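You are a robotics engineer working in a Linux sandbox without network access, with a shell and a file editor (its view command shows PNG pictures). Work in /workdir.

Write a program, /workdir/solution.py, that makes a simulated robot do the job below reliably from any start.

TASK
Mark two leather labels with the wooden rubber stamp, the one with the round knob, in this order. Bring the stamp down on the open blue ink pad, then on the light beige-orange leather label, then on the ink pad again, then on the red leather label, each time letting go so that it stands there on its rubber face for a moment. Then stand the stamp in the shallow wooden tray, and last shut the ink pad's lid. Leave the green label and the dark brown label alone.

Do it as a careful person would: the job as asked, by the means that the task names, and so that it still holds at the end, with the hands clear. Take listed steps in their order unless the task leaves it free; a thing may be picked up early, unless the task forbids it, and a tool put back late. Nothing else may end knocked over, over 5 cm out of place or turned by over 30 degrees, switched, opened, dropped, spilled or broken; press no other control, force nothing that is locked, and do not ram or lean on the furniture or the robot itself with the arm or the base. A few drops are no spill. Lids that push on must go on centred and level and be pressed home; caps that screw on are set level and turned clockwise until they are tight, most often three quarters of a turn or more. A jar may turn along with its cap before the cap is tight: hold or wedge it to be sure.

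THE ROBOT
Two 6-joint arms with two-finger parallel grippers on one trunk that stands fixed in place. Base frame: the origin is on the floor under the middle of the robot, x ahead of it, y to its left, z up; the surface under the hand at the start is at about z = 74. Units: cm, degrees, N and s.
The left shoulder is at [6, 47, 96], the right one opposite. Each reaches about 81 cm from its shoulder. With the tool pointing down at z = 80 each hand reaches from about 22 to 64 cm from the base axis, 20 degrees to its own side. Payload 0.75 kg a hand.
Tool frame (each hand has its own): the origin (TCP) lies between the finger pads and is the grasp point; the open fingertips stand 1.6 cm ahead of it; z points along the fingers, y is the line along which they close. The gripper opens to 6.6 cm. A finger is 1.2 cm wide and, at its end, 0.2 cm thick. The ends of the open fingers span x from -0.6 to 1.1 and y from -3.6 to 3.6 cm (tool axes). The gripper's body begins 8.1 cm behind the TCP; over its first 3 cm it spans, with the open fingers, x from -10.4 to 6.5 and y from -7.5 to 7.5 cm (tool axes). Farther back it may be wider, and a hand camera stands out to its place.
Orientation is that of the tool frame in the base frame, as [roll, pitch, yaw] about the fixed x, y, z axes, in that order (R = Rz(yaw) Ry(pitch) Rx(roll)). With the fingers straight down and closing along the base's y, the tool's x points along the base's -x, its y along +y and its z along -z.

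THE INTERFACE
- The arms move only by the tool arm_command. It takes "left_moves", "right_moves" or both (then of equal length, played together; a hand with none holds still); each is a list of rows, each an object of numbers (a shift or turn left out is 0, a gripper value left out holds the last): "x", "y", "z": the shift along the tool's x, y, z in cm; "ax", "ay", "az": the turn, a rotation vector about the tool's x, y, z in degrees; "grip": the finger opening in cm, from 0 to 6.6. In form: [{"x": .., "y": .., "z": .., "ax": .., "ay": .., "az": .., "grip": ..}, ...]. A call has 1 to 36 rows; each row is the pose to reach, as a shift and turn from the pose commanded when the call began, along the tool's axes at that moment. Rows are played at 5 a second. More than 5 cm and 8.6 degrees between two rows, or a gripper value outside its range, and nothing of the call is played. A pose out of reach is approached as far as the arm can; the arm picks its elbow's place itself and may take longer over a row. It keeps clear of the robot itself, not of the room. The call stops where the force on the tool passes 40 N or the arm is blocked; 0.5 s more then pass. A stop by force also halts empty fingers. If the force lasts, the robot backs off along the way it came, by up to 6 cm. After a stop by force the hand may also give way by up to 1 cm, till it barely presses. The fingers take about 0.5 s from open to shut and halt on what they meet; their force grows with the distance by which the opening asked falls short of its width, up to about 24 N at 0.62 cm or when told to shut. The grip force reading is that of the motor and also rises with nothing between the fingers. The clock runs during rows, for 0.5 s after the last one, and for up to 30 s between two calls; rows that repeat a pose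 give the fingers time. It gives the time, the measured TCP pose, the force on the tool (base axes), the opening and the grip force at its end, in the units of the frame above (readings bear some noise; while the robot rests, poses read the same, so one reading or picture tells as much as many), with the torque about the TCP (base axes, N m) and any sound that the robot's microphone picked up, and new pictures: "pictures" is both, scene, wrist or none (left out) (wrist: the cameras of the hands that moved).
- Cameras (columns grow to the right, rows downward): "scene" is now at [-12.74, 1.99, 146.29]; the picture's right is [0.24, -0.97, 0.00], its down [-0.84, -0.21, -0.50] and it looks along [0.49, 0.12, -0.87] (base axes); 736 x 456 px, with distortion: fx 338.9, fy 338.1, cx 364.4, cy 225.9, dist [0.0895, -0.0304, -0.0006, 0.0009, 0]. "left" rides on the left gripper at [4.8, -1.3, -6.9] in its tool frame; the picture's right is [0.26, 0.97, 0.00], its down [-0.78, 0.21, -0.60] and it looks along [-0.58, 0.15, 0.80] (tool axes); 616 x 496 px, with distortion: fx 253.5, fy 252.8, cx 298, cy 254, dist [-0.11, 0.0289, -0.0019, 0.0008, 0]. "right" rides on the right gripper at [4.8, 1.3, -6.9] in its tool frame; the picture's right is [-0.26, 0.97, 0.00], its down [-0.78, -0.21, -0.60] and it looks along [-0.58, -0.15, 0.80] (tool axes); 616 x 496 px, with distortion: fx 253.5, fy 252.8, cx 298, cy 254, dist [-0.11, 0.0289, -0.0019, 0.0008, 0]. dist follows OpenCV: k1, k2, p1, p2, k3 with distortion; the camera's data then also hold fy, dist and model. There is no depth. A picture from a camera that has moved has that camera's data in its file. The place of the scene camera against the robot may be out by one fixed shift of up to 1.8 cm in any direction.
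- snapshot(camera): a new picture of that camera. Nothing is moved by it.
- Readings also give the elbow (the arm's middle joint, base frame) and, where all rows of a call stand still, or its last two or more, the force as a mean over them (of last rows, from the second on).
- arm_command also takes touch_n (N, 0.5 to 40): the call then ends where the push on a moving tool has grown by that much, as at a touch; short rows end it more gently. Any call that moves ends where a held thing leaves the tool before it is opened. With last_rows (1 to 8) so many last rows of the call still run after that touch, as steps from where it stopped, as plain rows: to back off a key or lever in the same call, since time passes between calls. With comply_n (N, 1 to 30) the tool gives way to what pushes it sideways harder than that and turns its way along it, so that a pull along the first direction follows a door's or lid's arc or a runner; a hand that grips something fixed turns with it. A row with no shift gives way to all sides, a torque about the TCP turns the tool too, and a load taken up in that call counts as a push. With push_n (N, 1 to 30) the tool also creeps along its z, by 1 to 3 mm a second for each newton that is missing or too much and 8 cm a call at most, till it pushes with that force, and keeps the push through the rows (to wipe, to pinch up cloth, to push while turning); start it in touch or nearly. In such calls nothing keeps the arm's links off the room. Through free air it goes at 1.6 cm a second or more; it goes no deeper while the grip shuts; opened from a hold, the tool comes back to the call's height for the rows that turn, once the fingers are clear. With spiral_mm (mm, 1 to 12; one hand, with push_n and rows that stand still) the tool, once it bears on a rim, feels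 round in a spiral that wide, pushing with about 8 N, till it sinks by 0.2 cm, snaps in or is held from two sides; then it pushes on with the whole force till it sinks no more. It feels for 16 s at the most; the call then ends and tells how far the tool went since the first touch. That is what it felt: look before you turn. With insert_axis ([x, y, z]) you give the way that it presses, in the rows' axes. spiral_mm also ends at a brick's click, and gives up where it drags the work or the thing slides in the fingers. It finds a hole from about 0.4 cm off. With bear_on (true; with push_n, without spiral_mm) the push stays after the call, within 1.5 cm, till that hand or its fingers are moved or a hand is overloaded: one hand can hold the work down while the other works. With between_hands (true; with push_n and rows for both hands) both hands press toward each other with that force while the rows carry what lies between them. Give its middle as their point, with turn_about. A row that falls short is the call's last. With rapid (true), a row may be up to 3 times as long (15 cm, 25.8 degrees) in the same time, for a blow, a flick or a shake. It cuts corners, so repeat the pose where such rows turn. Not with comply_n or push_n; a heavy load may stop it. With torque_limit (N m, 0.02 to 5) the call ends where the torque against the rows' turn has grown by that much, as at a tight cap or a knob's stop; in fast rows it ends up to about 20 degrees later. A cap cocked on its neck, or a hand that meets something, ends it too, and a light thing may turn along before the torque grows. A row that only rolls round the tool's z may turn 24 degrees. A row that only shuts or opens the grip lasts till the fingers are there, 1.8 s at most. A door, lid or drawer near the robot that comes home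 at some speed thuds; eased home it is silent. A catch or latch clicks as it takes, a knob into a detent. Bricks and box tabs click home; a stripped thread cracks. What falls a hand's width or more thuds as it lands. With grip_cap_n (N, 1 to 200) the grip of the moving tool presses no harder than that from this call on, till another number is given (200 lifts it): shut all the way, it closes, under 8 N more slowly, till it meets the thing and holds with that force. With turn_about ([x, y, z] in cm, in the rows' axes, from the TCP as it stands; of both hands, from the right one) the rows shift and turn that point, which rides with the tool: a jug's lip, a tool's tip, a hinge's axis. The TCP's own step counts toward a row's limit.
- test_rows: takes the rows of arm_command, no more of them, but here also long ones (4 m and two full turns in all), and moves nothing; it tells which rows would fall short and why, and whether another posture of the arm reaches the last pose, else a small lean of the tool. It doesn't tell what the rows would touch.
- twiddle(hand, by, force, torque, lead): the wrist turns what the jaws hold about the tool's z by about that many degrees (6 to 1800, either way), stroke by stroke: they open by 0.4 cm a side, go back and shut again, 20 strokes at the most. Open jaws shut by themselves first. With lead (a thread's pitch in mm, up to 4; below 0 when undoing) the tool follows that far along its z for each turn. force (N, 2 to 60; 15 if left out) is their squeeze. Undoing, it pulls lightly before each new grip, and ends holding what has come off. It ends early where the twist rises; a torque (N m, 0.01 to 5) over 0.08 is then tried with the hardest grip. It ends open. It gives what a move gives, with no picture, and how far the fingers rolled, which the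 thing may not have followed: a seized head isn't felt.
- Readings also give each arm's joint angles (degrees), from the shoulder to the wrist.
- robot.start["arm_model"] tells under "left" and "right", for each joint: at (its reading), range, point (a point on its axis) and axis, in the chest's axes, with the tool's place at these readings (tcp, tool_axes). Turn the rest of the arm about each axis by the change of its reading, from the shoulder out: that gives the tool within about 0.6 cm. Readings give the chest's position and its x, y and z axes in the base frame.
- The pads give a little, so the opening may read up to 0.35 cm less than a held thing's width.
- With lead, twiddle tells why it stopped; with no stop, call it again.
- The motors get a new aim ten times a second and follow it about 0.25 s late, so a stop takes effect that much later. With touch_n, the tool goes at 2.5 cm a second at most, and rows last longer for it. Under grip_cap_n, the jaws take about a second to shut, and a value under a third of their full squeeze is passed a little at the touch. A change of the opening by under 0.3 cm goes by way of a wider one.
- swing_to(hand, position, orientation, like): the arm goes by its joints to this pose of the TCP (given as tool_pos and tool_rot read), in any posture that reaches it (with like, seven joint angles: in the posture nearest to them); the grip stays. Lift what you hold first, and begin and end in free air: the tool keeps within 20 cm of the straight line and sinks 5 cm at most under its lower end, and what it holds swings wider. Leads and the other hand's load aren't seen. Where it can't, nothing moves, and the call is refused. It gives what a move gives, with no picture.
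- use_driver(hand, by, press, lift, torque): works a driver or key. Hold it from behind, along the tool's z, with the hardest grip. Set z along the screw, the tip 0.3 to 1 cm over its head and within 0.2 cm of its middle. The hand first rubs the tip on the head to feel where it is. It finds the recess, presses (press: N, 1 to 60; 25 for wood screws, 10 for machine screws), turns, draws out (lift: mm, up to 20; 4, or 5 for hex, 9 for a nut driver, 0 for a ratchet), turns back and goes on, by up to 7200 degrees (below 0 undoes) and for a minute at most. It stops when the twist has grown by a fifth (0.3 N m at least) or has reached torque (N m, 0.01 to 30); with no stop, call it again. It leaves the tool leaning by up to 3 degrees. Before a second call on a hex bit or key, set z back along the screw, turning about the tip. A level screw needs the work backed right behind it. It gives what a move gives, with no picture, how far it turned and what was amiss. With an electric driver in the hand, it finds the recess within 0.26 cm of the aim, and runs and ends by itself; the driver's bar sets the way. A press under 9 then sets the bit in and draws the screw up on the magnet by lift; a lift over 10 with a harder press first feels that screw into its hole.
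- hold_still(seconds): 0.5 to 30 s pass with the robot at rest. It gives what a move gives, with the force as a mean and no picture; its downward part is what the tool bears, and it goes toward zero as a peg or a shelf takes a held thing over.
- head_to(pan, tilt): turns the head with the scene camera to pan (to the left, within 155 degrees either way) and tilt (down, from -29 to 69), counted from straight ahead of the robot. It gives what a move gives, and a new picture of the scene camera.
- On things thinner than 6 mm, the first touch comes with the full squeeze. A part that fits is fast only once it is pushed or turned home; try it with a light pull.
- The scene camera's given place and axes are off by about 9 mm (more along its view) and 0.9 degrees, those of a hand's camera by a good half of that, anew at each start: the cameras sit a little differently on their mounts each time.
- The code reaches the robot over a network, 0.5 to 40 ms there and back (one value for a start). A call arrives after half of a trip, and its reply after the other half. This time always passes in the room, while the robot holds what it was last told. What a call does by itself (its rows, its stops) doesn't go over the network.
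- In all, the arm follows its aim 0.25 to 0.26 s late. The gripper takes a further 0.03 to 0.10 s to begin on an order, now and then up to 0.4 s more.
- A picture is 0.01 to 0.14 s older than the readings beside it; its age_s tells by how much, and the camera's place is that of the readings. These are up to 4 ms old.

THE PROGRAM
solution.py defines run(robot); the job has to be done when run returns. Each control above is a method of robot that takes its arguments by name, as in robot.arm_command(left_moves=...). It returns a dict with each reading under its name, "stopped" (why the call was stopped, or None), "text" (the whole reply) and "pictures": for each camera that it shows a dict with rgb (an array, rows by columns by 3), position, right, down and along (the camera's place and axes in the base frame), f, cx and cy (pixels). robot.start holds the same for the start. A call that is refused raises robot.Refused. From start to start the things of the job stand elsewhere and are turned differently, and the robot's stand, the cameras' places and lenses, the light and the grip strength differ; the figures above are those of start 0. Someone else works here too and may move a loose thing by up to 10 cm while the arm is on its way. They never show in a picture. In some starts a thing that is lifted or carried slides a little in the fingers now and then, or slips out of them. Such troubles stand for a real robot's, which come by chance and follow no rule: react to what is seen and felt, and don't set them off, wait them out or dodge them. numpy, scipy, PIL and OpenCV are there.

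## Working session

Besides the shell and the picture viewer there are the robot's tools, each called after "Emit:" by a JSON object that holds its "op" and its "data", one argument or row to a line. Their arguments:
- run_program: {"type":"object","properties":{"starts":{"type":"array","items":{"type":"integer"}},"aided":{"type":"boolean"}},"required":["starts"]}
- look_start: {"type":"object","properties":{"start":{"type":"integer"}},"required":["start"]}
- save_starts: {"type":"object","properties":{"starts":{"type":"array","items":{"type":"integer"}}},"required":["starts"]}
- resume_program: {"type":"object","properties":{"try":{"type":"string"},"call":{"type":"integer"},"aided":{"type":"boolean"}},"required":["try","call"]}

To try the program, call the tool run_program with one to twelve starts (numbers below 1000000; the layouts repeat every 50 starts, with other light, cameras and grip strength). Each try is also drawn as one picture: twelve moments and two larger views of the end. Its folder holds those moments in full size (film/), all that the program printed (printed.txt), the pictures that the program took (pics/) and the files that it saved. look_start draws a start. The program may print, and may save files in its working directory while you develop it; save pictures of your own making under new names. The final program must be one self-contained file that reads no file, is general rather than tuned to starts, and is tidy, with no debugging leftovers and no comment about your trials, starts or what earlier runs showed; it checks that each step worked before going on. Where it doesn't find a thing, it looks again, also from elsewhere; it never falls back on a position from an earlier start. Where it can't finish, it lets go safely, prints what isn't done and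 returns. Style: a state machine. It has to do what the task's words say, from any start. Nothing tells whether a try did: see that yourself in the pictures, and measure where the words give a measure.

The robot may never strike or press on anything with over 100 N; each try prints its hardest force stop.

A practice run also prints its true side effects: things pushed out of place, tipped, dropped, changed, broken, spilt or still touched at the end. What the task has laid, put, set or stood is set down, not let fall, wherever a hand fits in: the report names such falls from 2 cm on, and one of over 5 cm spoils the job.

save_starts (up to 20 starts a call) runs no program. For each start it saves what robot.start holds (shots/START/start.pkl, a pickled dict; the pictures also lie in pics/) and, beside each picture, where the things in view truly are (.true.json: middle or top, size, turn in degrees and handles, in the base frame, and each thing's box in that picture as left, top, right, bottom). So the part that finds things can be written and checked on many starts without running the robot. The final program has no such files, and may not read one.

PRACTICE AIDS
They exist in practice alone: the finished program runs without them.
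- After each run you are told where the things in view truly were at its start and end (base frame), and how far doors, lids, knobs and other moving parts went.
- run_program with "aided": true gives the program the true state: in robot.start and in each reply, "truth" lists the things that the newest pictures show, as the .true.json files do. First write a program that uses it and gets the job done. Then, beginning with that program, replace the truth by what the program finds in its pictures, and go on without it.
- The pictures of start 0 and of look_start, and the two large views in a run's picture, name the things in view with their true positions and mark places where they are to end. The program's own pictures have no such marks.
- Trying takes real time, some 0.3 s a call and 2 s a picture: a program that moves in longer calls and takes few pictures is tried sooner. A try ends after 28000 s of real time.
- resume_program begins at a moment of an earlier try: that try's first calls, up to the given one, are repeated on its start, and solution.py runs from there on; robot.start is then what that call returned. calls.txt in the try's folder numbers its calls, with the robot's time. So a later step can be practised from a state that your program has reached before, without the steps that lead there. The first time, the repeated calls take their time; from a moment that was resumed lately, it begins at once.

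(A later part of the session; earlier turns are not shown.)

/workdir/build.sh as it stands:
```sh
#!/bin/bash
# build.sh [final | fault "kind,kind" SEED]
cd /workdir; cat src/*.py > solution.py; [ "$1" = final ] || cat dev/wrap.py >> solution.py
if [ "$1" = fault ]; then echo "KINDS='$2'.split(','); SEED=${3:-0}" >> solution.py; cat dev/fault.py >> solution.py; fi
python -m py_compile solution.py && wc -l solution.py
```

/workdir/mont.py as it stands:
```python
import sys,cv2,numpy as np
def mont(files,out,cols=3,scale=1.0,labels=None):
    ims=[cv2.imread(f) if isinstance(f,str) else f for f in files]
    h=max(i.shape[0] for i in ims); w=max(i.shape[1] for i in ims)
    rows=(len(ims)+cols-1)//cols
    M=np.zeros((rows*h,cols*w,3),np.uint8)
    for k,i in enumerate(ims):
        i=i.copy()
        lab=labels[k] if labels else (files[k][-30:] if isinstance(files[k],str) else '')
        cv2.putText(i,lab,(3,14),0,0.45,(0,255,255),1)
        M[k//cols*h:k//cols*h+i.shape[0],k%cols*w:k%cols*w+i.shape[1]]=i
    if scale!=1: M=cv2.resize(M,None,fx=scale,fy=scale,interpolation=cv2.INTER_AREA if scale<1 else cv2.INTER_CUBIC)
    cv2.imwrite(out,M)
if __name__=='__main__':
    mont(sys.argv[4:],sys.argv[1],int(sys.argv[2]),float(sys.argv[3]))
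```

View /workdir/view/a.png

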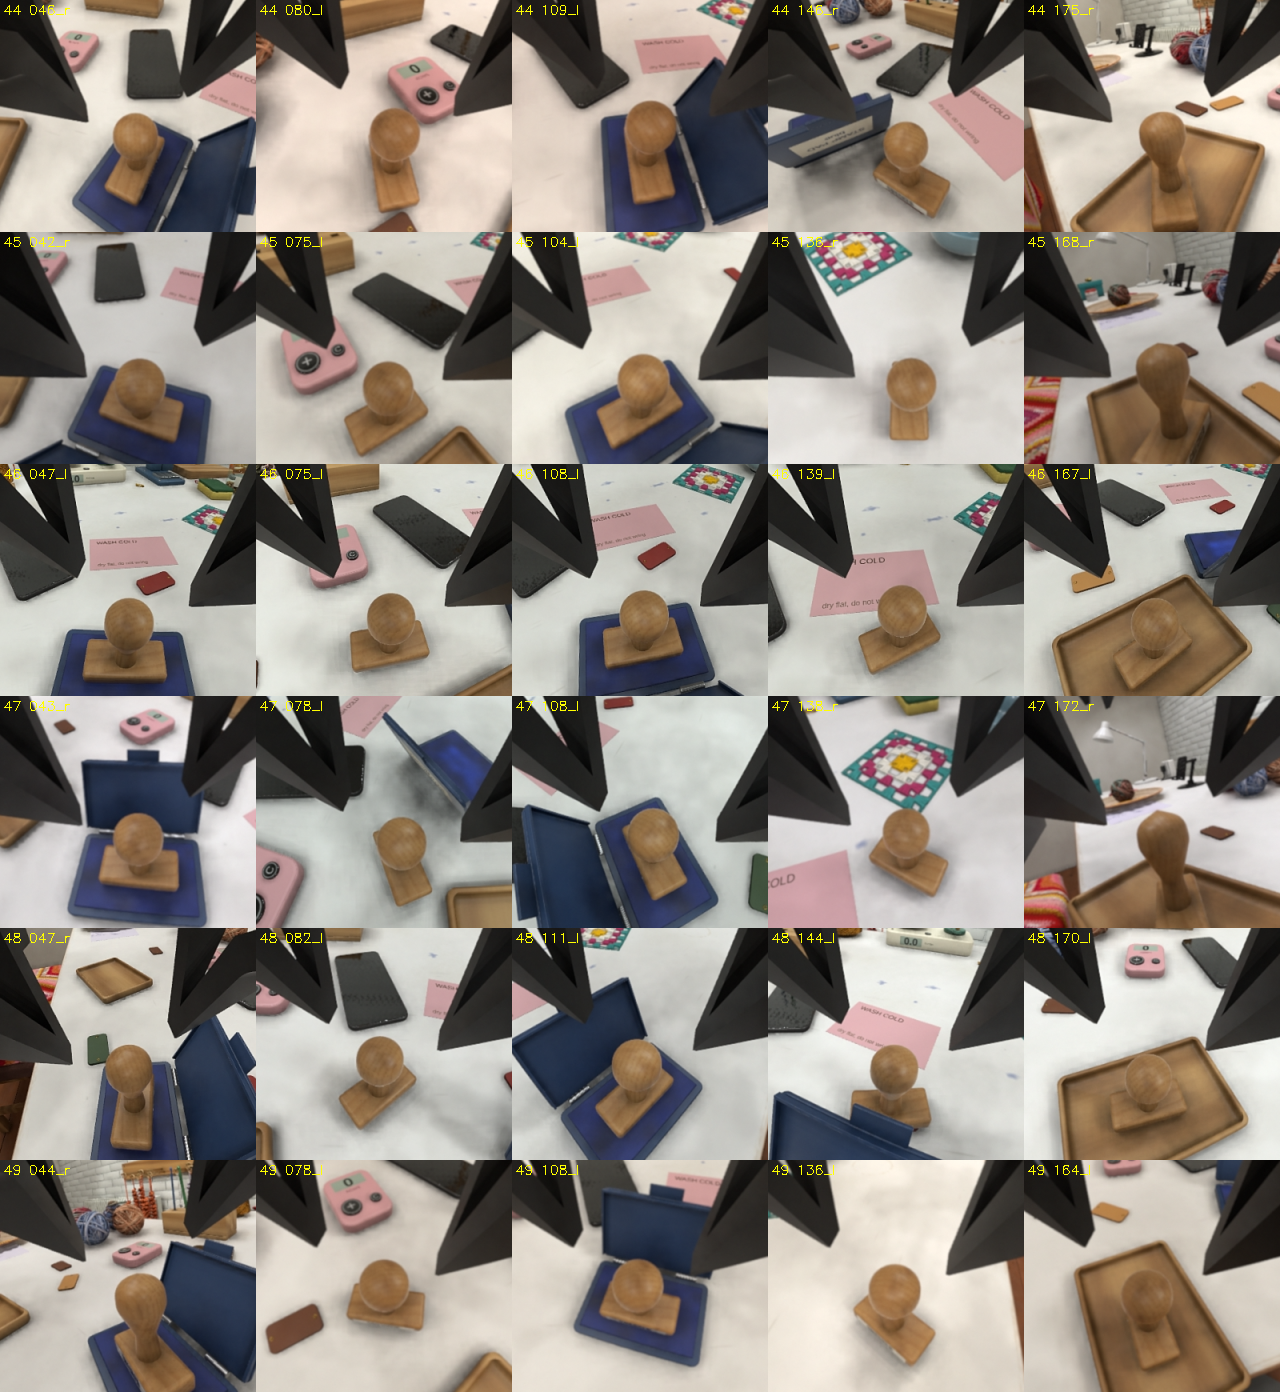

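Emit:
{"op": "run_program", "data": {
  "starts": [810043,810001,810008,810014,810016,810019,810025,810029,810032,810039]
}}

```text
start 810043: the program ran to its end; ended at 238 s after 193 calls; force stops 0; side effects: none; picture: runs/035_start810043/film.png
truly, at the start (base frame, cm): rubber stamp middle [32.8, -9.5, 77.9], turned 170.0 degrees; ink pad middle [34.1, 8.6, 74.6], turned -112.0 degrees; leather label middle [38.1, 31.9, 74.2], turned 111.0 degrees; leather label middle [40.0, -17.3, 74.2], turned -164.0 degrees; ink pad lid middle [39.4, 6.5, 78.7], turned to 115.0 degrees (shut 0.0, open 115.0); row counter plus key middle [45.6, 28.3, 76.0], slid to -0.0 (shut 0.0, open 0.2); row counter clear key middle [45.6, 25.3, 76.0], slid to -0.0 (shut 0.0, open 0.2); care card middle [46.5, 0.0, 74.0], turned -103.0 degrees; leather label middle [37.0, 38.0, 74.2], turned -90.0 degrees; row counter middle [47.5, 27.0, 74.9], turned -90.0 degrees; crochet hook middle [64.5, 27.0, 82.4], turned 136.0 degrees; crochet hook middle [65.0, 30.5, 82.5], turned 9.0 degrees; pale yarn ball middle [54.0, 47.8, 78.0], turned -90.0 degrees; label tray middle [21.8, 28.5, 74.7], turned -89.0 degrees; mobile phone middle [49.5, 14.5, 74.4], turned -73.0 degrees; granny square middle [55.0, -18.0, 74.3], its own corners [[47.1, -15.0, 74.3], [52.0, -25.9, 74.3], [62.9, -21.1, 74.3], [58.0, -10.1, 74.3]], 100% lying open
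truly, at the end (base frame, cm): rubber stamp middle [22.3, 27.1, 78.4], turned 180.0 degrees; ink pad middle [34.1, 8.6, 74.6], turned -112.0 degrees; leather label middle [38.1, 32.0, 74.2], turned 112.0 degrees; leather label middle [40.0, -17.3, 74.2], turned -165.0 degrees; label tray top [21.8, 28.5, 74.5], turned -89.0 degrees; ink pad lid middle [33.9, 8.7, 75.5], turned to -0.0 degrees (shut 0.0, open 115.0); leather label middle [37.0, 38.0, 74.2], turned -90.0 degrees; pale yarn ball middle [54.0, 47.8, 78.0], turned -90.0 degrees; yarn scale tare button middle [48.8, -56.4, 75.9], slid to -0.0 (shut 0.0, open 0.2); row counter plus key middle [45.6, 28.3, 76.0], slid to -0.0 (shut 0.0, open 0.2); label tray middle [21.8, 28.5, 74.7], turned -89.0 degrees; row counter clear key middle [45.6, 25.3, 76.0], slid to -0.0 (shut 0.0, open 0.2); mottled yarn ball middle [56.4, 56.6, 78.3], turned -90.0 degrees; bead bowl middle [53.0, -34.0, 76.6], turned -90.0 degrees; row counter middle [47.5, 27.0, 74.9], turned -90.0 degrees; stitch chart middle [33.5, 68.2, 74.0], its own corners [[25.5, 75.5, 74.0], [25.6, 60.9, 74.0], [41.4, 61.0, 74.0], [41.3, 75.6, 74.0]], 100% lying open
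truly, parts that move: ink pad lid turns from 0 (shut) to 115 (open) degrees: 115 at the start, -0 to 115 on the way, -0 at the end; row counter plus key slides from 0 (shut) to 2 (open) mm: -0 at the start, -0 to -0 on the way, -0 at the end; row counter clear key slides from 0 (shut) to 2 (open) mm: -0 at the start, -0 to -0 on the way, -0 at the end; yarn scale tare button slides from 0 (shut) to 2 (open) mm: -0 at the start, -0 to -0 on the way, -0 at the end
The stamp stood on the pad.
The stamp stood on the beige label.
The stamp stood on the pad.
The stamp stood on the red label.
The stamp stood in the tray.
The ink pad's lid is shut.
The job is done.

start 810001: the program ran to its end; ended at 228 s after 190 calls; force stops 0; side effects: none; picture: runs/035_start810001/film.png
truly, at the start (base frame, cm): rubber stamp middle [26.7, -18.3, 77.9], turned 19.0 degrees; ink pad middle [35.3, -0.8, 74.6], turned 40.0 degrees; leather label middle [42.2, 12.1, 74.2], turned -93.0 degrees; leather label middle [33.8, -15.9, 74.2], turned -75.0 degrees; label tray top [29.6, 18.7, 74.5], turned 16.0 degrees; ink pad lid middle [31.6, 3.6, 78.7], turned to 115.0 degrees (shut 0.0, open 115.0); care card middle [50.1, -10.0, 74.0], turned -103.0 degrees; label tray middle [29.6, 18.7, 74.7], turned 16.0 degrees; leather label middle [24.6, -2.0, 74.2], turned -90.0 degrees; row counter clear key middle [49.2, 15.3, 76.0], slid to -0.0 (shut 0.0, open 0.2); row counter plus key middle [49.2, 18.3, 76.0], slid to -0.0 (shut 0.0, open 0.2); granny square middle [60.0, -28.0, 74.3], its own corners [[52.1, -25.0, 74.3], [57.0, -35.9, 74.3], [67.9, -31.1, 74.3], [63.0, -20.1, 74.3]], 100% lying open; leather label middle [40.6, 28.0, 74.2], turned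 -90.0 degrees; row counter middle [51.1, 17.0, 74.9], turned -90.0 degrees; mobile phone middle [53.1, 4.5, 74.4], turned -73.0 degrees; bead bowl middle [58.0, -44.0, 76.6], turned -90.0 degrees
truly, at the end (base frame, cm): rubber stamp middle [29.4, 18.8, 78.4], turned -174.0 degrees; ink pad middle [35.3, -0.8, 74.6], turned 40.0 degrees; leather label middle [42.2, 12.1, 74.2], turned -93.0 degrees; leather label middle [33.8, -15.9, 74.2], turned -75.0 degrees; label tray top [29.6, 18.7, 74.5], turned 16.0 degrees; ink pad lid middle [35.5, -1.0, 75.5], turned to -0.0 degrees (shut 0.0, open 115.0); stitch chart middle [38.5, 58.2, 74.0], its own corners [[30.5, 65.5, 74.0], [30.6, 50.9, 74.0], [46.4, 51.0, 74.0], [46.3, 65.6, 74.0]], 100% lying open; leather label middle [40.6, 28.0, 74.2], turned -90.0 degrees; crochet hook middle [39.5, 67.7, 75.4], turned -8.0 degrees; yarn ball middle [39.5, 72.0, 78.8], turned -90.0 degrees; bead bowl middle [58.0, -44.0, 76.6], turned -90.0 degrees; pale yarn ball middle [59.0, 37.8, 78.0], turned -90.0 degrees; mottled yarn ball middle [61.4, 46.6, 78.3], turned -90.0 degrees; stoneware plate middle [39.7, 72.1, 75.3], turned -90.0 degrees; label tray middle [29.6, 18.7, 74.7], turned 16.0 degrees; yarn scale tare button middle [53.8, -66.4, 75.9], slid to -0.0 (shut 0.0, open 0.2)
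truly, parts that move: ink pad lid turns from 0 (shut) to 115 (open) degrees: 115 at the start, -0 to 115 on the way, -0 at the end; row counter clear key slides from 0 (shut) to 2 (open) mm: -0 at the start, -0 to -0 on the way, -0 at the end; row counter plus key slides from 0 (shut) to 2 (open) mm: -0 at the start, -0 to -0 on the way, -0 at the end; yarn scale tare button slides from 0 (shut) to 2 (open) mm: -0 at the start, -0 to -0 on the way, -0 at the end
The stamp stood on the pad.
The stamp stood on the beige label.
The stamp stood on the pad.
The stamp stood on the red label.
The stamp stood in the tray.
The ink pad's lid is shut.
CHECK_TRAY: the stamp no longer stands in the tray
The stamp stood in the tray.
The ink pad's lid is shut.
The job is done.

start 810008: the program ran to its end; ended at 220 s after 174 calls; force stops 0; side effects: none; picture: runs/035_start810008/film.png
truly, at the start (base frame, cm): rubber stamp middle [42.8, -14.2, 77.9], turned 120.0 degrees; ink pad middle [39.8, 10.1, 74.6], turned 130.0 degrees; leather label middle [47.0, 26.1, 74.2], turned 100.0 degrees; leather label middle [49.7, -8.1, 74.2], turned -87.0 degrees; label tray top [28.8, 28.4, 74.5], turned 12.0 degrees; ink pad lid middle [35.4, 6.4, 78.7], turned to 115.0 degrees (shut 0.0, open 115.0); yarn scale tare button middle [53.8, -61.4, 75.9], slid to -0.0 (shut 0.0, open 0.2); label tray middle [28.8, 28.4, 74.7], turned 12.0 degrees; yarn scale middle [63.0, -57.0, 74.9], turned -97.0 degrees; leather label middle [31.0, 9.0, 74.2], turned -90.0 degrees; row counter clear key middle [55.6, 26.3, 76.0], slid to -0.0 (shut 0.0, open 0.2); felt pressing mat middle [64.0, -89.5, 74.6], turned -90.0 degrees; row counter plus key middle [55.6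, 29.3, 76.0], slid to -0.0 (shut 0.0, open 0.2); leather label middle [47.0, 39.0, 74.2], turned -90.0 degrees; row counter middle [57.5, 28.0, 74.9], turned -90.0 degrees; cotton lining middle [64.5, -95.4, 75.3], its own corners [[54.6, -84.7, 75.3], [53.5, -104.1, 75.3], [73.1, -105.4, 75.7], [74.3, -86.0, 75.3]], 100% lying open
truly, at the end (base frame, cm): rubber stamp middle [28.5, 28.5, 78.4], turned 57.0 degrees; ink pad middle [39.8, 10.1, 74.6], turned 130.0 degrees; leather label middle [46.9, 26.1, 74.2], turned 100.0 degrees; leather label middle [49.7, -8.0, 74.2], turned -88.0 degrees; label tray top [28.8, 28.4, 74.5], turned 12.0 degrees; ink pad lid middle [40.0, 10.2, 75.5], turned to -0.0 degrees (shut 0.0, open 115.0); leather label middle [47.0, 39.0, 74.2], turned -90.0 degrees; label tray middle [28.8, 28.4, 74.7], turned 12.0 degrees; stitch chart middle [38.4, 63.2, 74.0], its own corners [[30.5, 70.5, 74.0], [30.6, 55.9, 74.0], [46.4, 56.0, 74.0], [46.3, 70.6, 74.0]], 100% lying open; pale yarn ball middle [59.0, 42.8, 78.0], turned -90.0 degrees; mottled yarn ball middle [61.3, 51.6, 78.3], turned -90.0 degrees; row counter plus key middle [55.6, 29.3, 76.0], slid to -0.0 (shut 0.0, open 0.2); yarn scale tare button middle [53.8, -61.4, 75.9], slid to -0.0 (shut 0.0, open 0.2); bead bowl middle [58.0, -39.0, 76.6], turned -90.0 degrees; crochet hook middle [39.5, 72.7, 75.4], turned -8.0 degrees; row counter clear key middle [55.6, 26.3, 76.0], slid to -0.0 (shut 0.0, open 0.2)
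truly, parts that move: ink pad lid turns from 0 (shut) to 115 (open) degrees: 115 at the start, -0 to 115 on the way, -0 at the end; yarn scale tare button slides from 0 (shut) to 2 (open) mm: -0 at the start, -0 to -0 on the way, -0 at the end; row counter clear key slides from 0 (shut) to 2 (open) mm: -0 at the start, -0 to -0 on the way, -0 at the end; row counter plus key slides from 0 (shut) to 2 (open) mm: -0 at the start, -0 to -0 on the way, -0 at the end; press ram slides from 0 (shut) to 50 (open) mm: -0 at the start, -0 to -0 on the way, -0 at the end
The stamp stood on the pad.
The stamp stood on the beige label.
The stamp stood on the pad.
The stamp stood on the red label.
The stamp stood in the tray.
The ink pad's lid is shut.
The job is done.

start 810014: the program ran to its end; ended at 235 s after 189 calls; force stops 0; side effects: none; picture: runs/035_start810014/film.png
truly, at the start (base frame, cm): rubber stamp middle [43.7, -4.1, 77.9], turned 4.0 degrees; ink pad middle [41.4, 9.4, 74.6], turned -180.0 degrees; leather label middle [46.2, 27.8, 74.2], turned -138.0 degrees; leather label middle [53.9, -4.8, 74.2], turned -168.0 degrees; label tray top [29.7, 32.3, 74.5], turned 139.0 degrees; ink pad lid middle [41.5, 3.7, 78.7], turned to 115.0 degrees (shut 0.0, open 115.0); leather label middle [31.0, 14.3, 74.2], turned -90.0 degrees; label tray middle [29.7, 32.3, 74.7], turned 139.0 degrees; row counter clear key middle [55.6, 31.6, 76.0], slid to -0.0 (shut 0.0, open 0.2); row counter plus key middle [55.6, 34.6, 76.0], slid to -0.0 (shut 0.0, open 0.2); mobile phone middle [59.5, 20.8, 74.4], turned -73.0 degrees; row counter middle [57.5, 33.3, 74.9], turned -90.0 degrees; care card middle [56.5, 6.3, 74.0], turned -103.0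 degrees; leather label middle [47.0, 44.3, 74.2], turned -90.0 degrees; granny square middle [60.0, -18.0, 74.3], its own corners [[52.1, -15.0, 74.3], [57.0, -25.9, 74.3], [67.9, -21.1, 74.3], [63.0, -10.1, 74.3]], 100% lying open; pale yarn ball middle [59.0, 47.8, 78.0], turned -90.0 degrees
truly, at the end (base frame, cm): rubber stamp middle [29.9, 32.3, 78.4], turned 49.0 degrees; ink pad middle [41.4, 9.4, 74.6], turned -179.0 degrees; leather label middle [46.2, 27.8, 74.2], turned -138.0 degrees; leather label middle [53.9, -4.8, 74.2], turned -168.0 degrees; label tray top [29.7, 32.3, 74.5], turned 139.0 degrees; ink pad lid middle [41.4, 9.6, 75.5], turned to -0.0 degrees (shut 0.0, open 115.0); label tray middle [29.7, 32.3, 74.7], turned 139.0 degrees; leather label middle [47.0, 44.3, 74.2], turned -90.0 degrees; yarn scale tare button middle [53.8, -56.4, 75.9], slid to -0.0 (shut 0.0, open 0.2); pale yarn ball middle [59.0, 47.8, 78.0], turned -90.0 degrees; stitch chart middle [38.5, 68.2, 74.0], its own corners [[30.5, 75.5, 74.0], [30.6, 60.9, 74.0], [46.4, 61.0, 74.0], [46.3, 75.6, 74.0]], 100% lying open; row counter plus key middle [55.6, 34.6, 76.0], slid to -0.0 (shut 0.0, open 0.2); row counter clear key middle [55.6, 31.6, 76.0], slid to -0.0 (shut 0.0, open 0.2); bead bowl middle [58.0, -34.0, 76.6], turned -90.0 degrees; row counter middle [57.5, 33.3, 74.9], turned -90.0 degrees; mottled yarn ball middle [61.4, 56.6, 78.3], turned -90.0 degrees
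truly, parts that move: ink pad lid turns from 0 (shut) to 115 (open) degrees: 115 at the start, -0 to 115 on the way, -0 at the end; row counter clear key slides from 0 (shut) to 2 (open) mm: -0 at the start, -0 to -0 on the way, -0 at the end; row counter plus key slides from 0 (shut) to 2 (open) mm: -0 at the start, -0 to -0 on the way, -0 at the end; yarn scale tare button slides from 0 (shut) to 2 (open) mm: -0 at the start, -0 to -0 on the way, -0 at the end
The stamp stood on the pad.
The stamp stood on the beige label.
The stamp stood on the pad.
The stamp stood on the red label.
GRASP: the stamp is not between the fingers
The stamp stood in the tray.
The ink pad's lid is shut.
The job is done.

start 810016: the program ran to its end; ended at 244 s after 202 calls; force stops 0; side effects: none; picture: runs/035_start810016/film.png
truly, at the start (base frame, cm): rubber stamp middle [40.9, 3.9, 77.9], turned -56.0 degrees; ink pad middle [37.8, 16.2, 74.6], turned -174.0 degrees; leather label middle [38.0, 23.0, 74.2], turned 136.0 degrees; leather label middle [43.1, -18.4, 74.2], turned -146.0 degrees; label tray top [30.3, 34.8, 74.5], turned 172.0 degrees; ink pad lid middle [38.4, 10.5, 78.7], turned to 115.0 degrees (shut 0.0, open 115.0); leather label middle [24.9, 8.0, 74.2], turned -90.0 degrees; care card middle [50.4, 0.0, 74.0], turned -103.0 degrees; leather label middle [40.9, 38.0, 74.2], turned -90.0 degrees; pale yarn ball middle [59.0, 47.8, 78.0], turned -90.0 degrees; row counter plus key middle [49.5, 28.3, 76.0], slid to -0.0 (shut 0.0, open 0.2); label tray middle [30.3, 34.8, 74.7], turned 172.0 degrees; row counter clear key middle [49.5, 25.3, 76.0], slid to -0.0 (shut 0.0, open 0.2); mobile phone middle [53.4, 14.5, 74.4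], turned -73.0 degrees; row counter middle [51.4, 27.0, 74.9], turned -90.0 degrees; mottled yarn ball middle [61.3, 56.6, 78.3], turned -90.0 degrees
truly, at the end (base frame, cm): rubber stamp middle [30.1, 34.6, 78.4], turned -98.0 degrees; ink pad middle [37.8, 16.2, 74.6], turned -174.0 degrees; leather label middle [38.0, 23.0, 74.2], turned 136.0 degrees; leather label middle [43.4, -18.3, 74.2], turned -146.0 degrees; label tray top [30.3, 34.8, 74.5], turned 172.0 degrees; ink pad lid middle [37.8, 16.4, 75.5], turned to -0.0 degrees (shut 0.0, open 115.0); label tray middle [30.3, 34.8, 74.7], turned 172.0 degrees; leather label middle [40.9, 38.0, 74.2], turned -90.0 degrees; row counter plus key middle [49.5, 28.3, 76.0], slid to -0.0 (shut 0.0, open 0.2); yarn scale tare button middle [53.8, -56.4, 75.9], slid to -0.0 (shut 0.0, open 0.2); pale yarn ball middle [59.0, 47.8, 78.0], turned -90.0 degrees; stitch chart middle [38.4, 68.2, 74.0], its own corners [[30.5, 75.5, 74.0], [30.6, 60.9, 74.0], [46.4, 61.0, 74.0], [46.3, 75.6, 74.0]], 100% lying open; row counter middle [51.4, 27.0, 74.9], turned -90.0 degrees; bead bowl middle [58.0, -34.0, 76.6], turned -90.0 degrees; mottled yarn ball middle [61.3, 56.6, 78.3], turned -90.0 degrees; yarn scale middle [63.0, -52.0, 74.9], turned -97.0 degrees
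truly, parts that move: ink pad lid turns from 0 (shut) to 115 (open) degrees: 115 at the start, -0 to 115 on the way, -0 at the end; row counter plus key slides from 0 (shut) to 2 (open) mm: -0 at the start, -0 to -0 on the way, -0 at the end; row counter clear key slides from 0 (shut) to 2 (open) mm: -0 at the start, -0 to -0 on the way, -0 at the end; yarn scale tare button slides from 0 (shut) to 2 (open) mm: -0 at the start, -0 to -0 on the way, -0 at the end
The stamp stood on the pad.
The stamp stood on the beige label.
The stamp stood on the pad.
The stamp stood on the red label.
The stamp stood in the tray.
The ink pad's lid is shut.
The job is done.

start 810019: the program ran to its end; ended at 222 s after 170 calls; force stops 0; side effects: none; picture: runs/035_start810019/film.png
truly, at the start (base frame, cm): rubber stamp middle [27.4, -0.2, 77.9], turned -43.0 degrees; ink pad middle [41.9, 5.1, 74.6], turned -100.0 degrees; leather label middle [48.1, 25.5, 74.2], turned 123.0 degrees; leather label middle [39.3, -12.6, 74.2], turned -63.0 degrees; label tray top [30.6, 21.6, 74.5], turned -109.0 degrees; ink pad lid middle [47.5, 4.1, 78.7], turned to 115.0 degrees (shut 0.0, open 115.0); label tray middle [30.6, 21.6, 74.7], turned -109.0 degrees; leather label middle [31.0, 6.2, 74.2], turned -90.0 degrees; row counter clear key middle [55.6, 23.5, 76.0], slid to -0.0 (shut 0.0, open 0.2); leather label middle [47.0, 36.2, 74.2], turned -90.0 degrees; row counter plus key middle [55.6, 26.5, 76.0], slid to -0.0 (shut 0.0, open 0.2); care card middle [56.5, -1.8, 74.0], turned -103.0 degrees; row counter middle [57.5, 25.2, 74.9], turned -90.0 degrees; granny square middle [60.0, -23.0, 74.3], its own corners [[52.1, -20.0, 74.3], [57.0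, -30.9, 74.3], [67.9, -26.1, 74.3], [63.0, -15.1, 74.3]], 100% lying open; mobile phone middle [59.5, 12.7, 74.4], turned -73.0 degrees; pale yarn ball middle [59.0, 42.8, 78.0], turned -90.0 degrees
truly, at the end (base frame, cm): rubber stamp middle [30.8, 21.7, 78.4], turned 61.0 degrees; ink pad middle [41.9, 5.1, 74.6], turned -100.0 degrees; leather label middle [48.2, 25.4, 74.2], turned 123.0 degrees; leather label middle [39.3, -12.6, 74.2], turned -63.0 degrees; label tray top [30.6, 21.6, 74.5], turned -109.0 degrees; ink pad lid middle [41.7, 5.1, 75.5], turned to -0.0 degrees (shut 0.0, open 115.0); leather label middle [47.0, 36.2, 74.2], turned -90.0 degrees; stitch chart middle [38.5, 63.2, 74.0], its own corners [[30.5, 70.5, 74.0], [30.6, 55.9, 74.0], [46.4, 56.0, 74.0], [46.3, 70.6, 74.0]], 100% lying open; pale yarn ball middle [59.0, 42.8, 78.0], turned -90.0 degrees; label tray middle [30.6, 21.6, 74.7], turned -109.0 degrees; bead bowl middle [58.0, -39.0, 76.6], turned -90.0 degrees; yarn scale tare button middle [53.8, -61.4, 75.9], slid to -0.0 (shut 0.0, open 0.2); crochet hook middle [39.5, 72.7, 75.4], turned -8.0 degrees; mottled yarn ball middle [61.4, 51.6, 78.3], turned -90.0 degrees; yarn ball middle [39.5, 77.0, 78.8], turned -90.0 degrees; row counter plus key middle [55.6, 26.5, 76.0], slid to -0.0 (shut 0.0, open 0.2)
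truly, parts that move: ink pad lid turns from 0 (shut) to 115 (open) degrees: 115 at the start, -0 to 115 on the way, -0 at the end; row counter clear key slides from 0 (shut) to 2 (open) mm: -0 at the start, -0 to -0 on the way, -0 at the end; row counter plus key slides from 0 (shut) to 2 (open) mm: -0 at the start, -0 to -0 on the way, -0 at the end; yarn scale tare button slides from 0 (shut) to 2 (open) mm: -0 at the start, -0 to -0 on the way, -0 at the end
The stamp stood on the pad.
The stamp stood on the beige label.
The stamp stood on the pad.
The stamp stood on the red label.
The stamp stood in the tray.
The ink pad's lid is shut.
The job is done.

start 810025: the program ran to its end; ended at 198 s after 157 calls; force stops 0; side effects: none; picture: runs/035_start810025/film.png
truly, at the start (base frame, cm): rubber stamp middle [34.7, -8.2, 77.9], turned 141.0 degrees; ink pad middle [39.2, 6.1, 74.6], turned -1.0 degrees; leather label middle [48.6, 28.5, 74.2], turned 27.0 degrees; leather label middle [38.1, -15.4, 74.2], turned -139.0 degrees; label tray top [35.9, 29.1, 74.5], turned 123.0 degrees; ink pad lid middle [39.3, 11.8, 78.7], turned to 115.0 degrees (shut 0.0, open 115.0); leather label middle [30.4, 8.0, 74.2], turned -90.0 degrees; label tray middle [35.9, 29.1, 74.7], turned 123.0 degrees; row counter clear key middle [55.0, 25.3, 76.0], slid to -0.0 (shut 0.0, open 0.2); care card middle [55.9, 0.0, 74.0], turned -103.0 degrees; row counter plus key middle [55.0, 28.3, 76.0], slid to -0.0 (shut 0.0, open 0.2); leather label middle [46.4, 38.0, 74.2], turned -90.0 degrees; row counter middle [56.9, 27.0, 74.9], turned -90.0 degrees; mobile phone middle [58.9, 14.5, 74.4], turned -73.0 degrees; granny square middle [65.0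, -18.0, 74.3], its own corners [[57.1, -15.0, 74.3], [62.0, -25.9, 74.3], [72.9, -21.0, 74.3], [68.0, -10.1, 74.3]], 100% lying open; crochet hook middle [73.9, 27.0, 82.4], turned 136.0 degrees
truly, at the end (base frame, cm): rubber stamp middle [35.8, 29.2, 78.4], turned -97.0 degrees; ink pad middle [39.2, 6.1, 74.6], turned -1.0 degrees; leather label middle [48.7, 28.6, 74.2], turned 28.0 degrees; leather label middle [38.3, -15.3, 74.2], turned -139.0 degrees; label tray top [35.9, 29.1, 74.5], turned 123.0 degrees; ink pad lid middle [39.2, 5.9, 75.5], turned to -0.0 degrees (shut 0.0, open 115.0); leather label middle [46.4, 38.0, 74.2], turned -90.0 degrees; label tray middle [35.9, 29.1, 74.7], turned 123.0 degrees; stitch chart middle [43.4, 68.2, 74.0], its own corners [[35.5, 75.5, 74.0], [35.6, 60.9, 74.0], [51.4, 61.0, 74.0], [51.3, 75.6, 74.0]], 100% lying open; row counter plus key middle [55.0, 28.3, 76.0], slid to -0.0 (shut 0.0, open 0.2); yarn scale tare button middle [58.8, -56.4, 75.9], slid to -0.0 (shut 0.0, open 0.2); pale yarn ball middle [64.0, 47.8, 78.0], turned -90.0 degrees; row counter clear key middle [55.0, 25.3, 76.0], slid to -0.0 (shut 0.0, open 0.2); row counter middle [56.9, 27.0, 74.9], turned -90.0 degrees; bead bowl middle [63.0, -34.0, 76.6], turned -90.0 degrees; mottled yarn ball middle [66.3, 56.6, 78.3], turned -90.0 degrees
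truly, parts that move: ink pad lid turns from 0 (shut) to 115 (open) degrees: 115 at the start, -0 to 115 on the way, -0 at the end; row counter clear key slides from 0 (shut) to 2 (open) mm: -0 at the start, -0 to -0 on the way, -0 at the end; row counter plus key slides from 0 (shut) to 2 (open) mm: -0 at the start, -0 to -0 on the way, -0 at the end; yarn scale tare button slides from 0 (shut) to 2 (open) mm: -0 at the start, -0 to -0 on the way, -0 at the end
The stamp stood on the pad.
The stamp stood on the beige label.
The stamp stood on the pad.
The stamp stood on the red label.
The stamp stood in the tray.
The ink pad's lid is shut.
The job is done.

start 810029: the program ran to its end; ended at 197 s after 155 calls; force stops 0; side effects: none; picture: runs/035_start810029/film.png
truly, at the start (base frame, cm): rubber stamp middle [27.0, -20.3, 77.9], turned 128.0 degrees; ink pad middle [39.2, -1.5, 74.6], turned -10.0 degrees; leather label middle [41.7, 23.1, 74.2], turned 35.0 degrees; leather label middle [40.4, -23.6, 74.2], turned 101.0 degrees; label tray top [34.7, 12.9, 74.5], turned -8.0 degrees; ink pad lid middle [40.2, 4.1, 78.7], turned to 115.0 degrees (shut 0.0, open 115.0); label tray middle [34.7, 12.9, 74.7], turned -8.0 degrees; row counter plus key middle [51.0, 18.3, 76.0], slid to -0.0 (shut 0.0, open 0.2); row counter clear key middle [51.0, 15.3, 76.0], slid to -0.0 (shut 0.0, open 0.2); leather label middle [42.4, 28.0, 74.2], turned -90.0 degrees; row counter middle [52.9, 17.0, 74.9], turned -90.0 degrees; leather label middle [26.4, -2.0, 74.2], turned -90.0 degrees; mobile phone middle [54.9, 4.5, 74.4], turned -73.0 degrees; care card middle [51.9, -10.0, 74.0], turned -103.0 degrees; pale yarn ball middle [59.0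, 37.8, 78.0], turned -90.0 degrees; crochet hook middle [69.9, 17.0, 82.4], turned 136.0 degrees
truly, at the end (base frame, cm): rubber stamp middle [34.8, 13.0, 78.4], turned -173.0 degrees; ink pad middle [39.2, -1.5, 74.6], turned -10.0 degrees; leather label middle [41.7, 23.1, 74.2], turned 35.0 degrees; leather label middle [40.4, -23.6, 74.2], turned 102.0 degrees; label tray top [34.7, 12.9, 74.5], turned -8.0 degrees; ink pad lid middle [39.2, -1.7, 75.5], turned to -0.0 degrees (shut 0.0, open 115.0); stitch chart middle [38.5, 58.2, 74.0], its own corners [[30.5, 65.5, 74.0], [30.6, 50.9, 74.0], [46.4, 51.0, 74.0], [46.3, 65.6, 74.0]], 100% lying open; leather label middle [42.4, 28.0, 74.2], turned -90.0 degrees; crochet hook middle [39.5, 67.7, 75.4], turned -8.0 degrees; bead bowl middle [58.0, -44.0, 76.6], turned -90.0 degrees; yarn ball middle [39.5, 72.0, 78.8], turned -90.0 degrees; pale yarn ball middle [59.0, 37.8, 78.0], turned -90.0 degrees; mottled yarn ball middle [61.4, 46.6, 78.3], turned -90.0 degrees; stoneware plate middle [39.7, 72.1, 75.3], turned -90.0 degrees; yarn scale tare button middle [53.8, -66.4, 75.9], slid to -0.0 (shut 0.0, open 0.2); row counter plus key middle [51.0, 18.3, 76.0], slid to -0.0 (shut 0.0, open 0.2)
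truly, parts that move: ink pad lid turns from 0 (shut) to 115 (open) degrees: 115 at the start, -0 to 115 on the way, -0 at the end; row counter plus key slides from 0 (shut) to 2 (open) mm: -0 at the start, -0 to -0 on the way, -0 at the end; row counter clear key slides from 0 (shut) to 2 (open) mm: -0 at the start, -0 to -0 on the way, -0 at the end; yarn scale tare button slides from 0 (shut) to 2 (open) mm: -0 at the start, -0 to -0 on the way, -0 at the end
The stamp stood on the pad.
The stamp stood on the beige label.
The stamp stood on the pad.
The stamp stood on the red label.
The stamp stood in the tray.
The ink pad's lid is shut.
The job is done.

start 810032: the program ran to its end; ended at 240 s after 186 calls; force stops 0; side effects: none; picture: runs/035_start810032/film.png
truly, at the start (base frame, cm): rubber stamp middle [31.3, -16.6, 77.9], turned -138.0 degrees; ink pad middle [45.7, 3.0, 74.6], turned -166.0 degrees; leather label middle [50.8, 12.1, 74.2], turned -97.0 degrees; leather label middle [44.4, -20.0, 74.2], turned -43.0 degrees; label tray top [40.9, 21.2, 74.5], turned 100.0 degrees; ink pad lid middle [47.1, -2.5, 78.7], turned to 115.0 degrees (shut 0.0, open 115.0); label tray middle [40.9, 21.2, 74.7], turned 100.0 degrees; leather label middle [36.0, 2.1, 74.2], turned -90.0 degrees; row counter clear key middle [60.6, 19.4, 76.0], slid to -0.0 (shut 0.0, open 0.2); leather label middle [52.0, 32.1, 74.2], turned -90.0 degrees; row counter plus key middle [60.6, 22.4, 76.0], slid to -0.0 (shut 0.0, open 0.2); row counter middle [62.5, 21.1, 74.9], turned -90.0 degrees; mobile phone middle [64.5, 8.6, 74.4], turned -73.0 degrees; pale yarn ball middle [64.0, 37.8, 78.0], turned -90.0 degrees; care card middle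 [61.5, -5.9, 74.0], turned -103.0 degrees; crochet hook middle [79.5, 21.1, 82.4], turned 136.0 degrees
truly, at the end (base frame, cm): rubber stamp middle [41.0, 20.7, 78.4], turned 114.0 degrees; ink pad middle [45.7, 3.0, 74.6], turned -166.0 degrees; leather label middle [50.7, 12.2, 74.2], turned -97.0 degrees; leather label middle [44.3, -20.0, 74.2], turned -43.0 degrees; label tray top [40.9, 21.2, 74.5], turned 100.0 degrees; ink pad lid middle [45.7, 3.2, 75.5], turned to -0.0 degrees (shut 0.0, open 115.0); stitch chart middle [43.5, 58.2, 74.0], its own corners [[35.5, 65.5, 74.0], [35.6, 50.9, 74.0], [51.4, 51.0, 74.0], [51.3, 65.6, 74.0]], 100% lying open; crochet hook middle [44.5, 67.7, 75.4], turned -8.0 degrees; leather label middle [52.0, 32.1, 74.2], turned -90.0 degrees; yarn ball middle [44.5, 71.9, 78.8], turned -90.0 degrees; label tray middle [40.9, 21.2, 74.7], turned 100.0 degrees; stoneware plate middle [44.7, 72.1, 75.3], turned -90.0 degrees; pale yarn ball middle [64.0, 37.8, 78.0], turned -90.0 degrees; bead bowl middle [63.0, -44.0, 76.6], turned -90.0 degrees; mottled yarn ball middle [66.4, 46.6, 78.3], turned -90.0 degrees; yarn scale tare button middle [58.8, -66.4, 75.9], slid to -0.0 (shut 0.0, open 0.2)
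truly, parts that move: ink pad lid turns from 0 (shut) to 115 (open) degrees: 115 at the start, -0 to 115 on the way, -0 at the end; row counter clear key slides from 0 (shut) to 2 (open) mm: -0 at the start, -0 to -0 on the way, -0 at the end; row counter plus key slides from 0 (shut) to 2 (open) mm: -0 at the start, -0 to -0 on the way, -0 at the end; yarn scale tare button slides from 0 (shut) to 2 (open) mm: -0 at the start, -0 to -0 on the way, -0 at the end
The stamp stood on the pad.
The stamp stood on the beige label.
The stamp stood on the pad.
The stamp stood on the red label.
The stamp stood in the tray.
The ink pad's lid is shut.
The job is done.

start 810039: the program ran to its end; ended at 249 s after 186 calls; force stops 0; side effects: none; picture: runs/035_start810039/film.png
truly, at the start (base frame, cm): rubber stamp middle [25.1, -3.4, 77.9], turned -103.0 degrees; ink pad middle [37.9, 1.6, 74.6], turned -38.0 degrees; leather label middle [44.7, 27.4, 74.2], turned -125.0 degrees; leather label middle [36.2, -18.7, 74.2], turned -139.0 degrees; label tray top [29.7, 29.9, 74.5], turned 62.0 degrees; ink pad lid middle [41.4, 6.1, 78.7], turned to 115.0 degrees (shut 0.0, open 115.0); row counter clear key middle [51.2, 25.3, 76.0], slid to -0.0 (shut 0.0, open 0.2); row counter plus key middle [51.2, 28.3, 76.0], slid to -0.0 (shut 0.0, open 0.2); row counter middle [53.1, 27.0, 74.9], turned -90.0 degrees; mobile phone middle [55.1, 14.5, 74.4], turned -73.0 degrees; label tray middle [29.7, 29.9, 74.7], turned 62.0 degrees; leather label middle [42.6, 38.0, 74.2], turned -90.0 degrees; crochet hook middle [70.1, 27.0, 82.4], turned 136.0 degrees; leather label middle [26.6, 8.0, 74.2], turned -90.0 degrees; crochet hook middle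 [70.6, 30.5, 82.5], turned 9.0 degrees; care card middle [52.1, 0.0, 74.0], turned -103.0 degrees
truly, at the end (base frame, cm): rubber stamp middle [29.4, 29.8, 78.4], turned -121.0 degrees; ink pad middle [37.9, 1.6, 74.6], turned -38.0 degrees; leather label middle [44.5, 27.5, 74.2], turned -125.0 degrees; leather label middle [36.2, -18.7, 74.2], turned -139.0 degrees; label tray top [29.7, 29.9, 74.5], turned 62.0 degrees; ink pad lid middle [37.8, 1.4, 75.5], turned to -0.0 degrees (shut 0.0, open 115.0); leather label middle [42.6, 38.0, 74.2], turned -90.0 degrees; label tray middle [29.7, 29.9, 74.7], turned 62.0 degrees; yarn scale tare button middle [53.8, -56.4, 75.9], slid to -0.0 (shut 0.0, open 0.2); stitch chart middle [38.5, 68.2, 74.0], its own corners [[30.5, 75.5, 74.0], [30.6, 60.9, 74.0], [46.4, 61.0, 74.0], [46.3, 75.6, 74.0]], 100% lying open; pale yarn ball middle [59.0, 47.8, 78.0], turned -90.0 degrees; row counter plus key middle [51.2, 28.3, 76.0], slid to -0.0 (shut 0.0, open 0.2); row counter clear key middle [51.2, 25.3, 76.0], slid to -0.0 (shut 0.0, open 0.2); bead bowl middle [58.0, -34.0, 76.6], turned -90.0 degrees; mottled yarn ball middle [61.4, 56.6, 78.3], turned -90.0 degrees; row counter middle [53.1, 27.0, 74.9], turned -90.0 degrees
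truly, parts that move: ink pad lid turns from 0 (shut) to 115 (open) degrees: 115 at the start, -0 to 115 on the way, -0 at the end; row counter clear key slides from 0 (shut) to 2 (open) mm: -0 at the start, -0 to -0 on the way, -0 at the end; row counter plus key slides from 0 (shut) to 2 (open) mm: -0 at the start, -0 to -0 on the way, -0 at the end; yarn scale tare button slides from 0 (shut) to 2 (open) mm: -0 at the start, -0 to -0 on the way, -0 at the end; press ram slides from 0 (shut) to 50 (open) mm: -0 at the start, -0 to -0 on the way, -0 at the end
The stamp stood on the pad.
The stamp stood on the beige label.
The stamp stood on the pad.
The stamp stood on the red label.
The stamp stood in the tray.
The ink pad's lid is shut.
The job is done.
```

```bash
cd /workdir && cp solution.py hist/final_a.py 2>/dev/null; cat dev/rerun.py; tail -48 runs/035_start810001/calls.txt | awk '{printf "%s:%s ", $1, substr($4,1,4)}'; ls runs/035_start810001/pics/*.png | tail -16 | xargs -n1 basename | tr '\n' ' '; python -c "
from mont import mont
import glob
f=sorted(glob.glob('runs/035_start810001/pics/*.png'))[-15:-3]
mont(f,'view/a.png',4,0.6,[x.split('/')[-1] for x in f])
"
```

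```text
exec(open('/workdir/dev/replay.py').read())
# runs the present World over all the looks of a logged run; prints errors against the truth
def true_poses(run):
    L=log(run)['looks']; out={}
    for l in L:
        for n,p in l['poses'].items():
            if n=='stamp': continue
            for t in l['truth'] or []:
                if t['name']=={'pad':'ink pad','tray':'label tray'}.get(n,'leather label') and 'centre' in t and norm(np.subtract(t['centre'][:2],origin(p)[:2]))<2:
                    yaw=bearing(p[:,0])+wrap(t['yaw']-bearing(p[:,0]),180); out.setdefault(n,make_pose([*t['centre'][:2],TABLE_Z],rot_z(yaw)))
    return out
_upd=Filter.update
def upd(self,names,*a):
    r=_upd(self,names,*a)
    if not r: self.rejected=getattr(self,'rejected',[])+[names[0][:3]]
    return r
Filter.update=upd
def rerun(run,upto=None):
    L=log(run)['looks']; f=Fake(L[0]); j=Job(f); w=j.world
    for i,l in enumerate(L[:upto]):
        h=j.arms.get(l['holder'])
        if h is not w.holder and w.stamp is not None: w.hand_stamp_to(h)
        f.l=l; j.link.readings=l['readings']; w.notes=''; w.last={}; w.filter.rejected=[]; w.lid_angle=min(l['before']['lid_angle'],L[min(i+1,len(L)-1)]['before']['lid_angle'])
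        seen=w.look(l['camera'],l['wanted']|({'stamp'}&l['seen'])|({'row counter'} if i in(0,3) else set()))
        yield i,l,j,w,seen
if __name__=='__main__':
  V='-v' in sys.argv
  for run in [a for a in sys.argv[1:] if '/' in a]:
    T=true_poses(run); E=[]; O=[]; t0=time.time(); miss=[]; rej=[]; tl=[]
    for i,l,j,w,seen in rerun(run):
        st=[t for t in l['truth'] or [] if t['name']=='rubber stamp']; line=f"{i} {l['camera']} {w.notes} {w.filter.rejected or ''}"
        miss+=[f'{i}{n[:2]}' for n in l['wanted']-seen if n not in BYSTANDERS]; rej+=[f'{i}{n}' for n in w.filter.rejected]
        if st and 'stamp' in seen:
            near=min((n for n in STATIONS if n in T and n in w.known),key=lambda n:distance(T[n],w.pose('stamp')))
            d=apply(w.pose('stamp'),[0,0,3.9])-st[0]['centre']-(origin(w.pose(near))-origin(T[near])); line+=f" d {d} lean {lean(w.pose('stamp')[:3,2]):.1f}/{st[0]['tilt']}"
            if l['camera']==l['holder']: tl.append(lean(w.pose('stamp')[:3,2])-st[0]['tilt'])
            if l['camera']!='scene' and distance(T[near],w.pose('stamp'))<3 and 'stamp' in l['seen']:
                E.append(d);  O.append(apply(l['poses']['stamp'],[0,0,3.9])-st[0]['centre']-(origin(l['poses'][near])-origin(T[near])))
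        if V: print(line,flush=True)
    print(run,'rms',np.sqrt(np.mean(np.square(E),0)),'max',np.abs(E).max(0),'logged',np.sqrt(np.mean(np.square(O),0)),'tilt %.1f %.1f'%(np.sqrt(np.mean(np.square(tl))),np.abs(tl).max()),'unseen',*miss,'rejected',*rej,f'{time.time()-t0:.0f}s',*([w.filter.value(h)[6:].round(1) for h in SIDES] if '-e' in sys.argv else []),flush=True)
143:arm_ 144:snap 145:arm_ 146:arm_ 147:snap 148:arm_ 149:arm_ 150:arm_ 151:arm_ 152:snap 153:snap 154:hold 155:snap 156:arm_ 157:arm_ 158:snap 159:arm_ 160:snap 161:arm_ 162:arm_ 163:snap 164:arm_ 165:arm_ 166:arm_ 167:snap 168:arm_ 169:snap 170:arm_ 171:arm_ 172:snap 173:arm_ 174:arm_ 175:arm_ 176:arm_ 177:arm_ 178:arm_ 179:arm_ 180:snap 181:arm_ 182:arm_ 183:hold 184:snap 185:snap 186:snap 187:snap 188:arm_ 189:snap 190:arm_ 172_right.png 178_right.png 179_scene.png 181_right.png 185_left.png 187_left.png 190_left.png 195_left.png 197_left.png 200_left.png 209_left.png 213_left.png 214_left.png 215_scene.png 216_scene.png 218_left.png 
```

View /workdir/view/a.png

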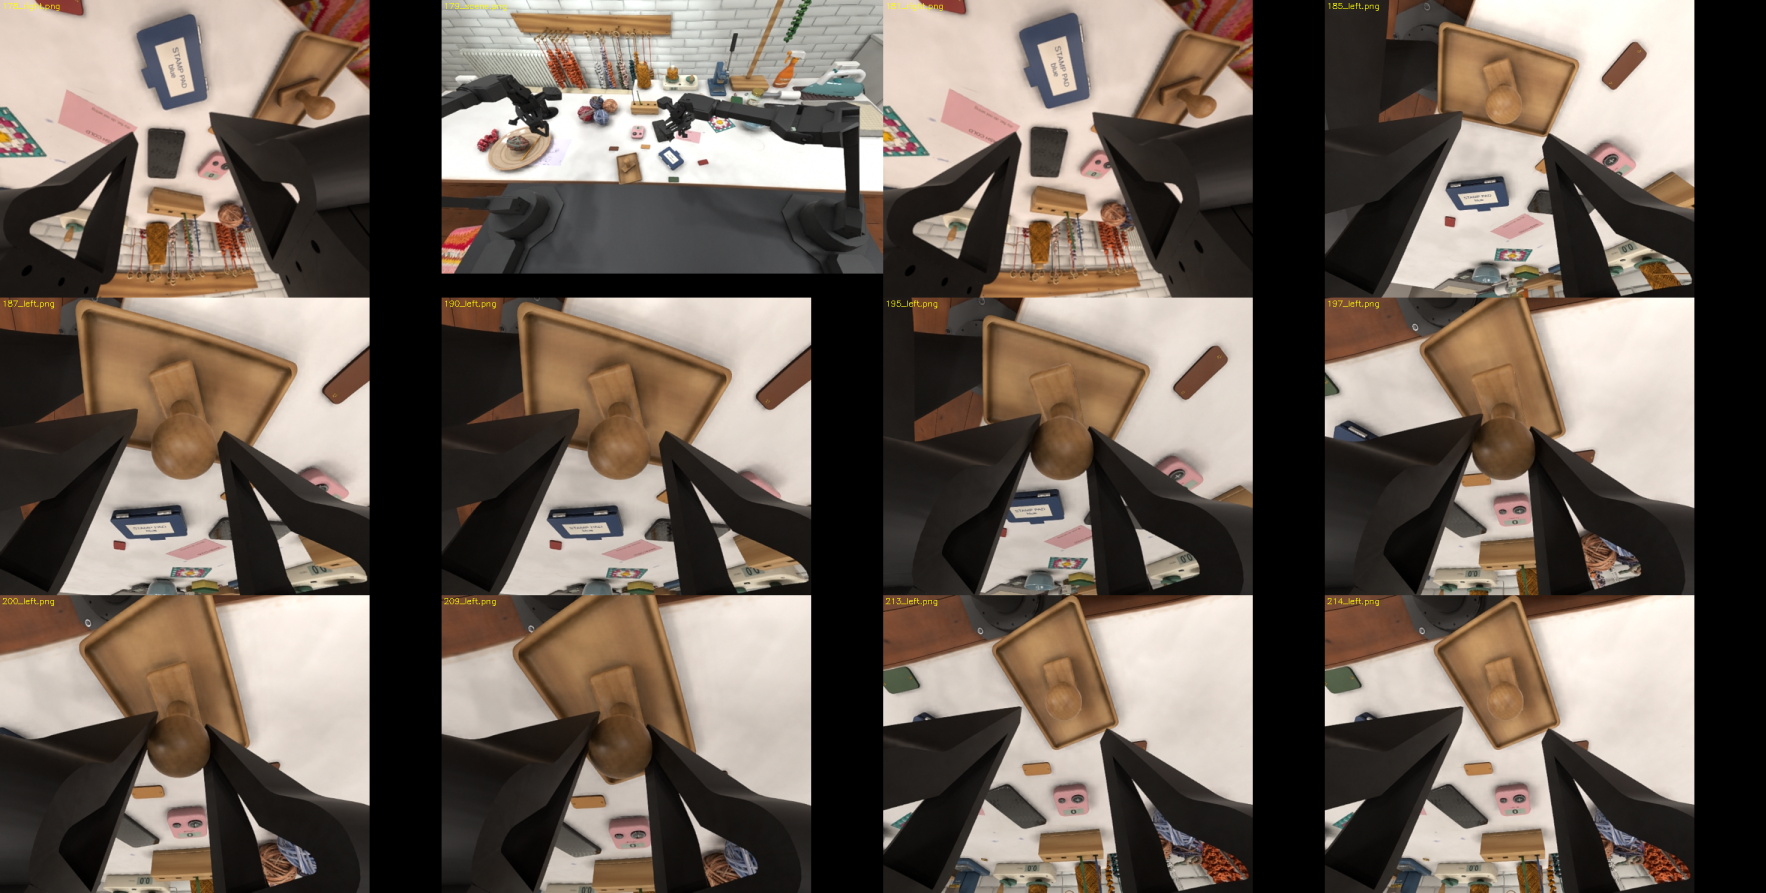

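```bash
cd /workdir && ./build.sh
```

```text
1721 solution.py
```

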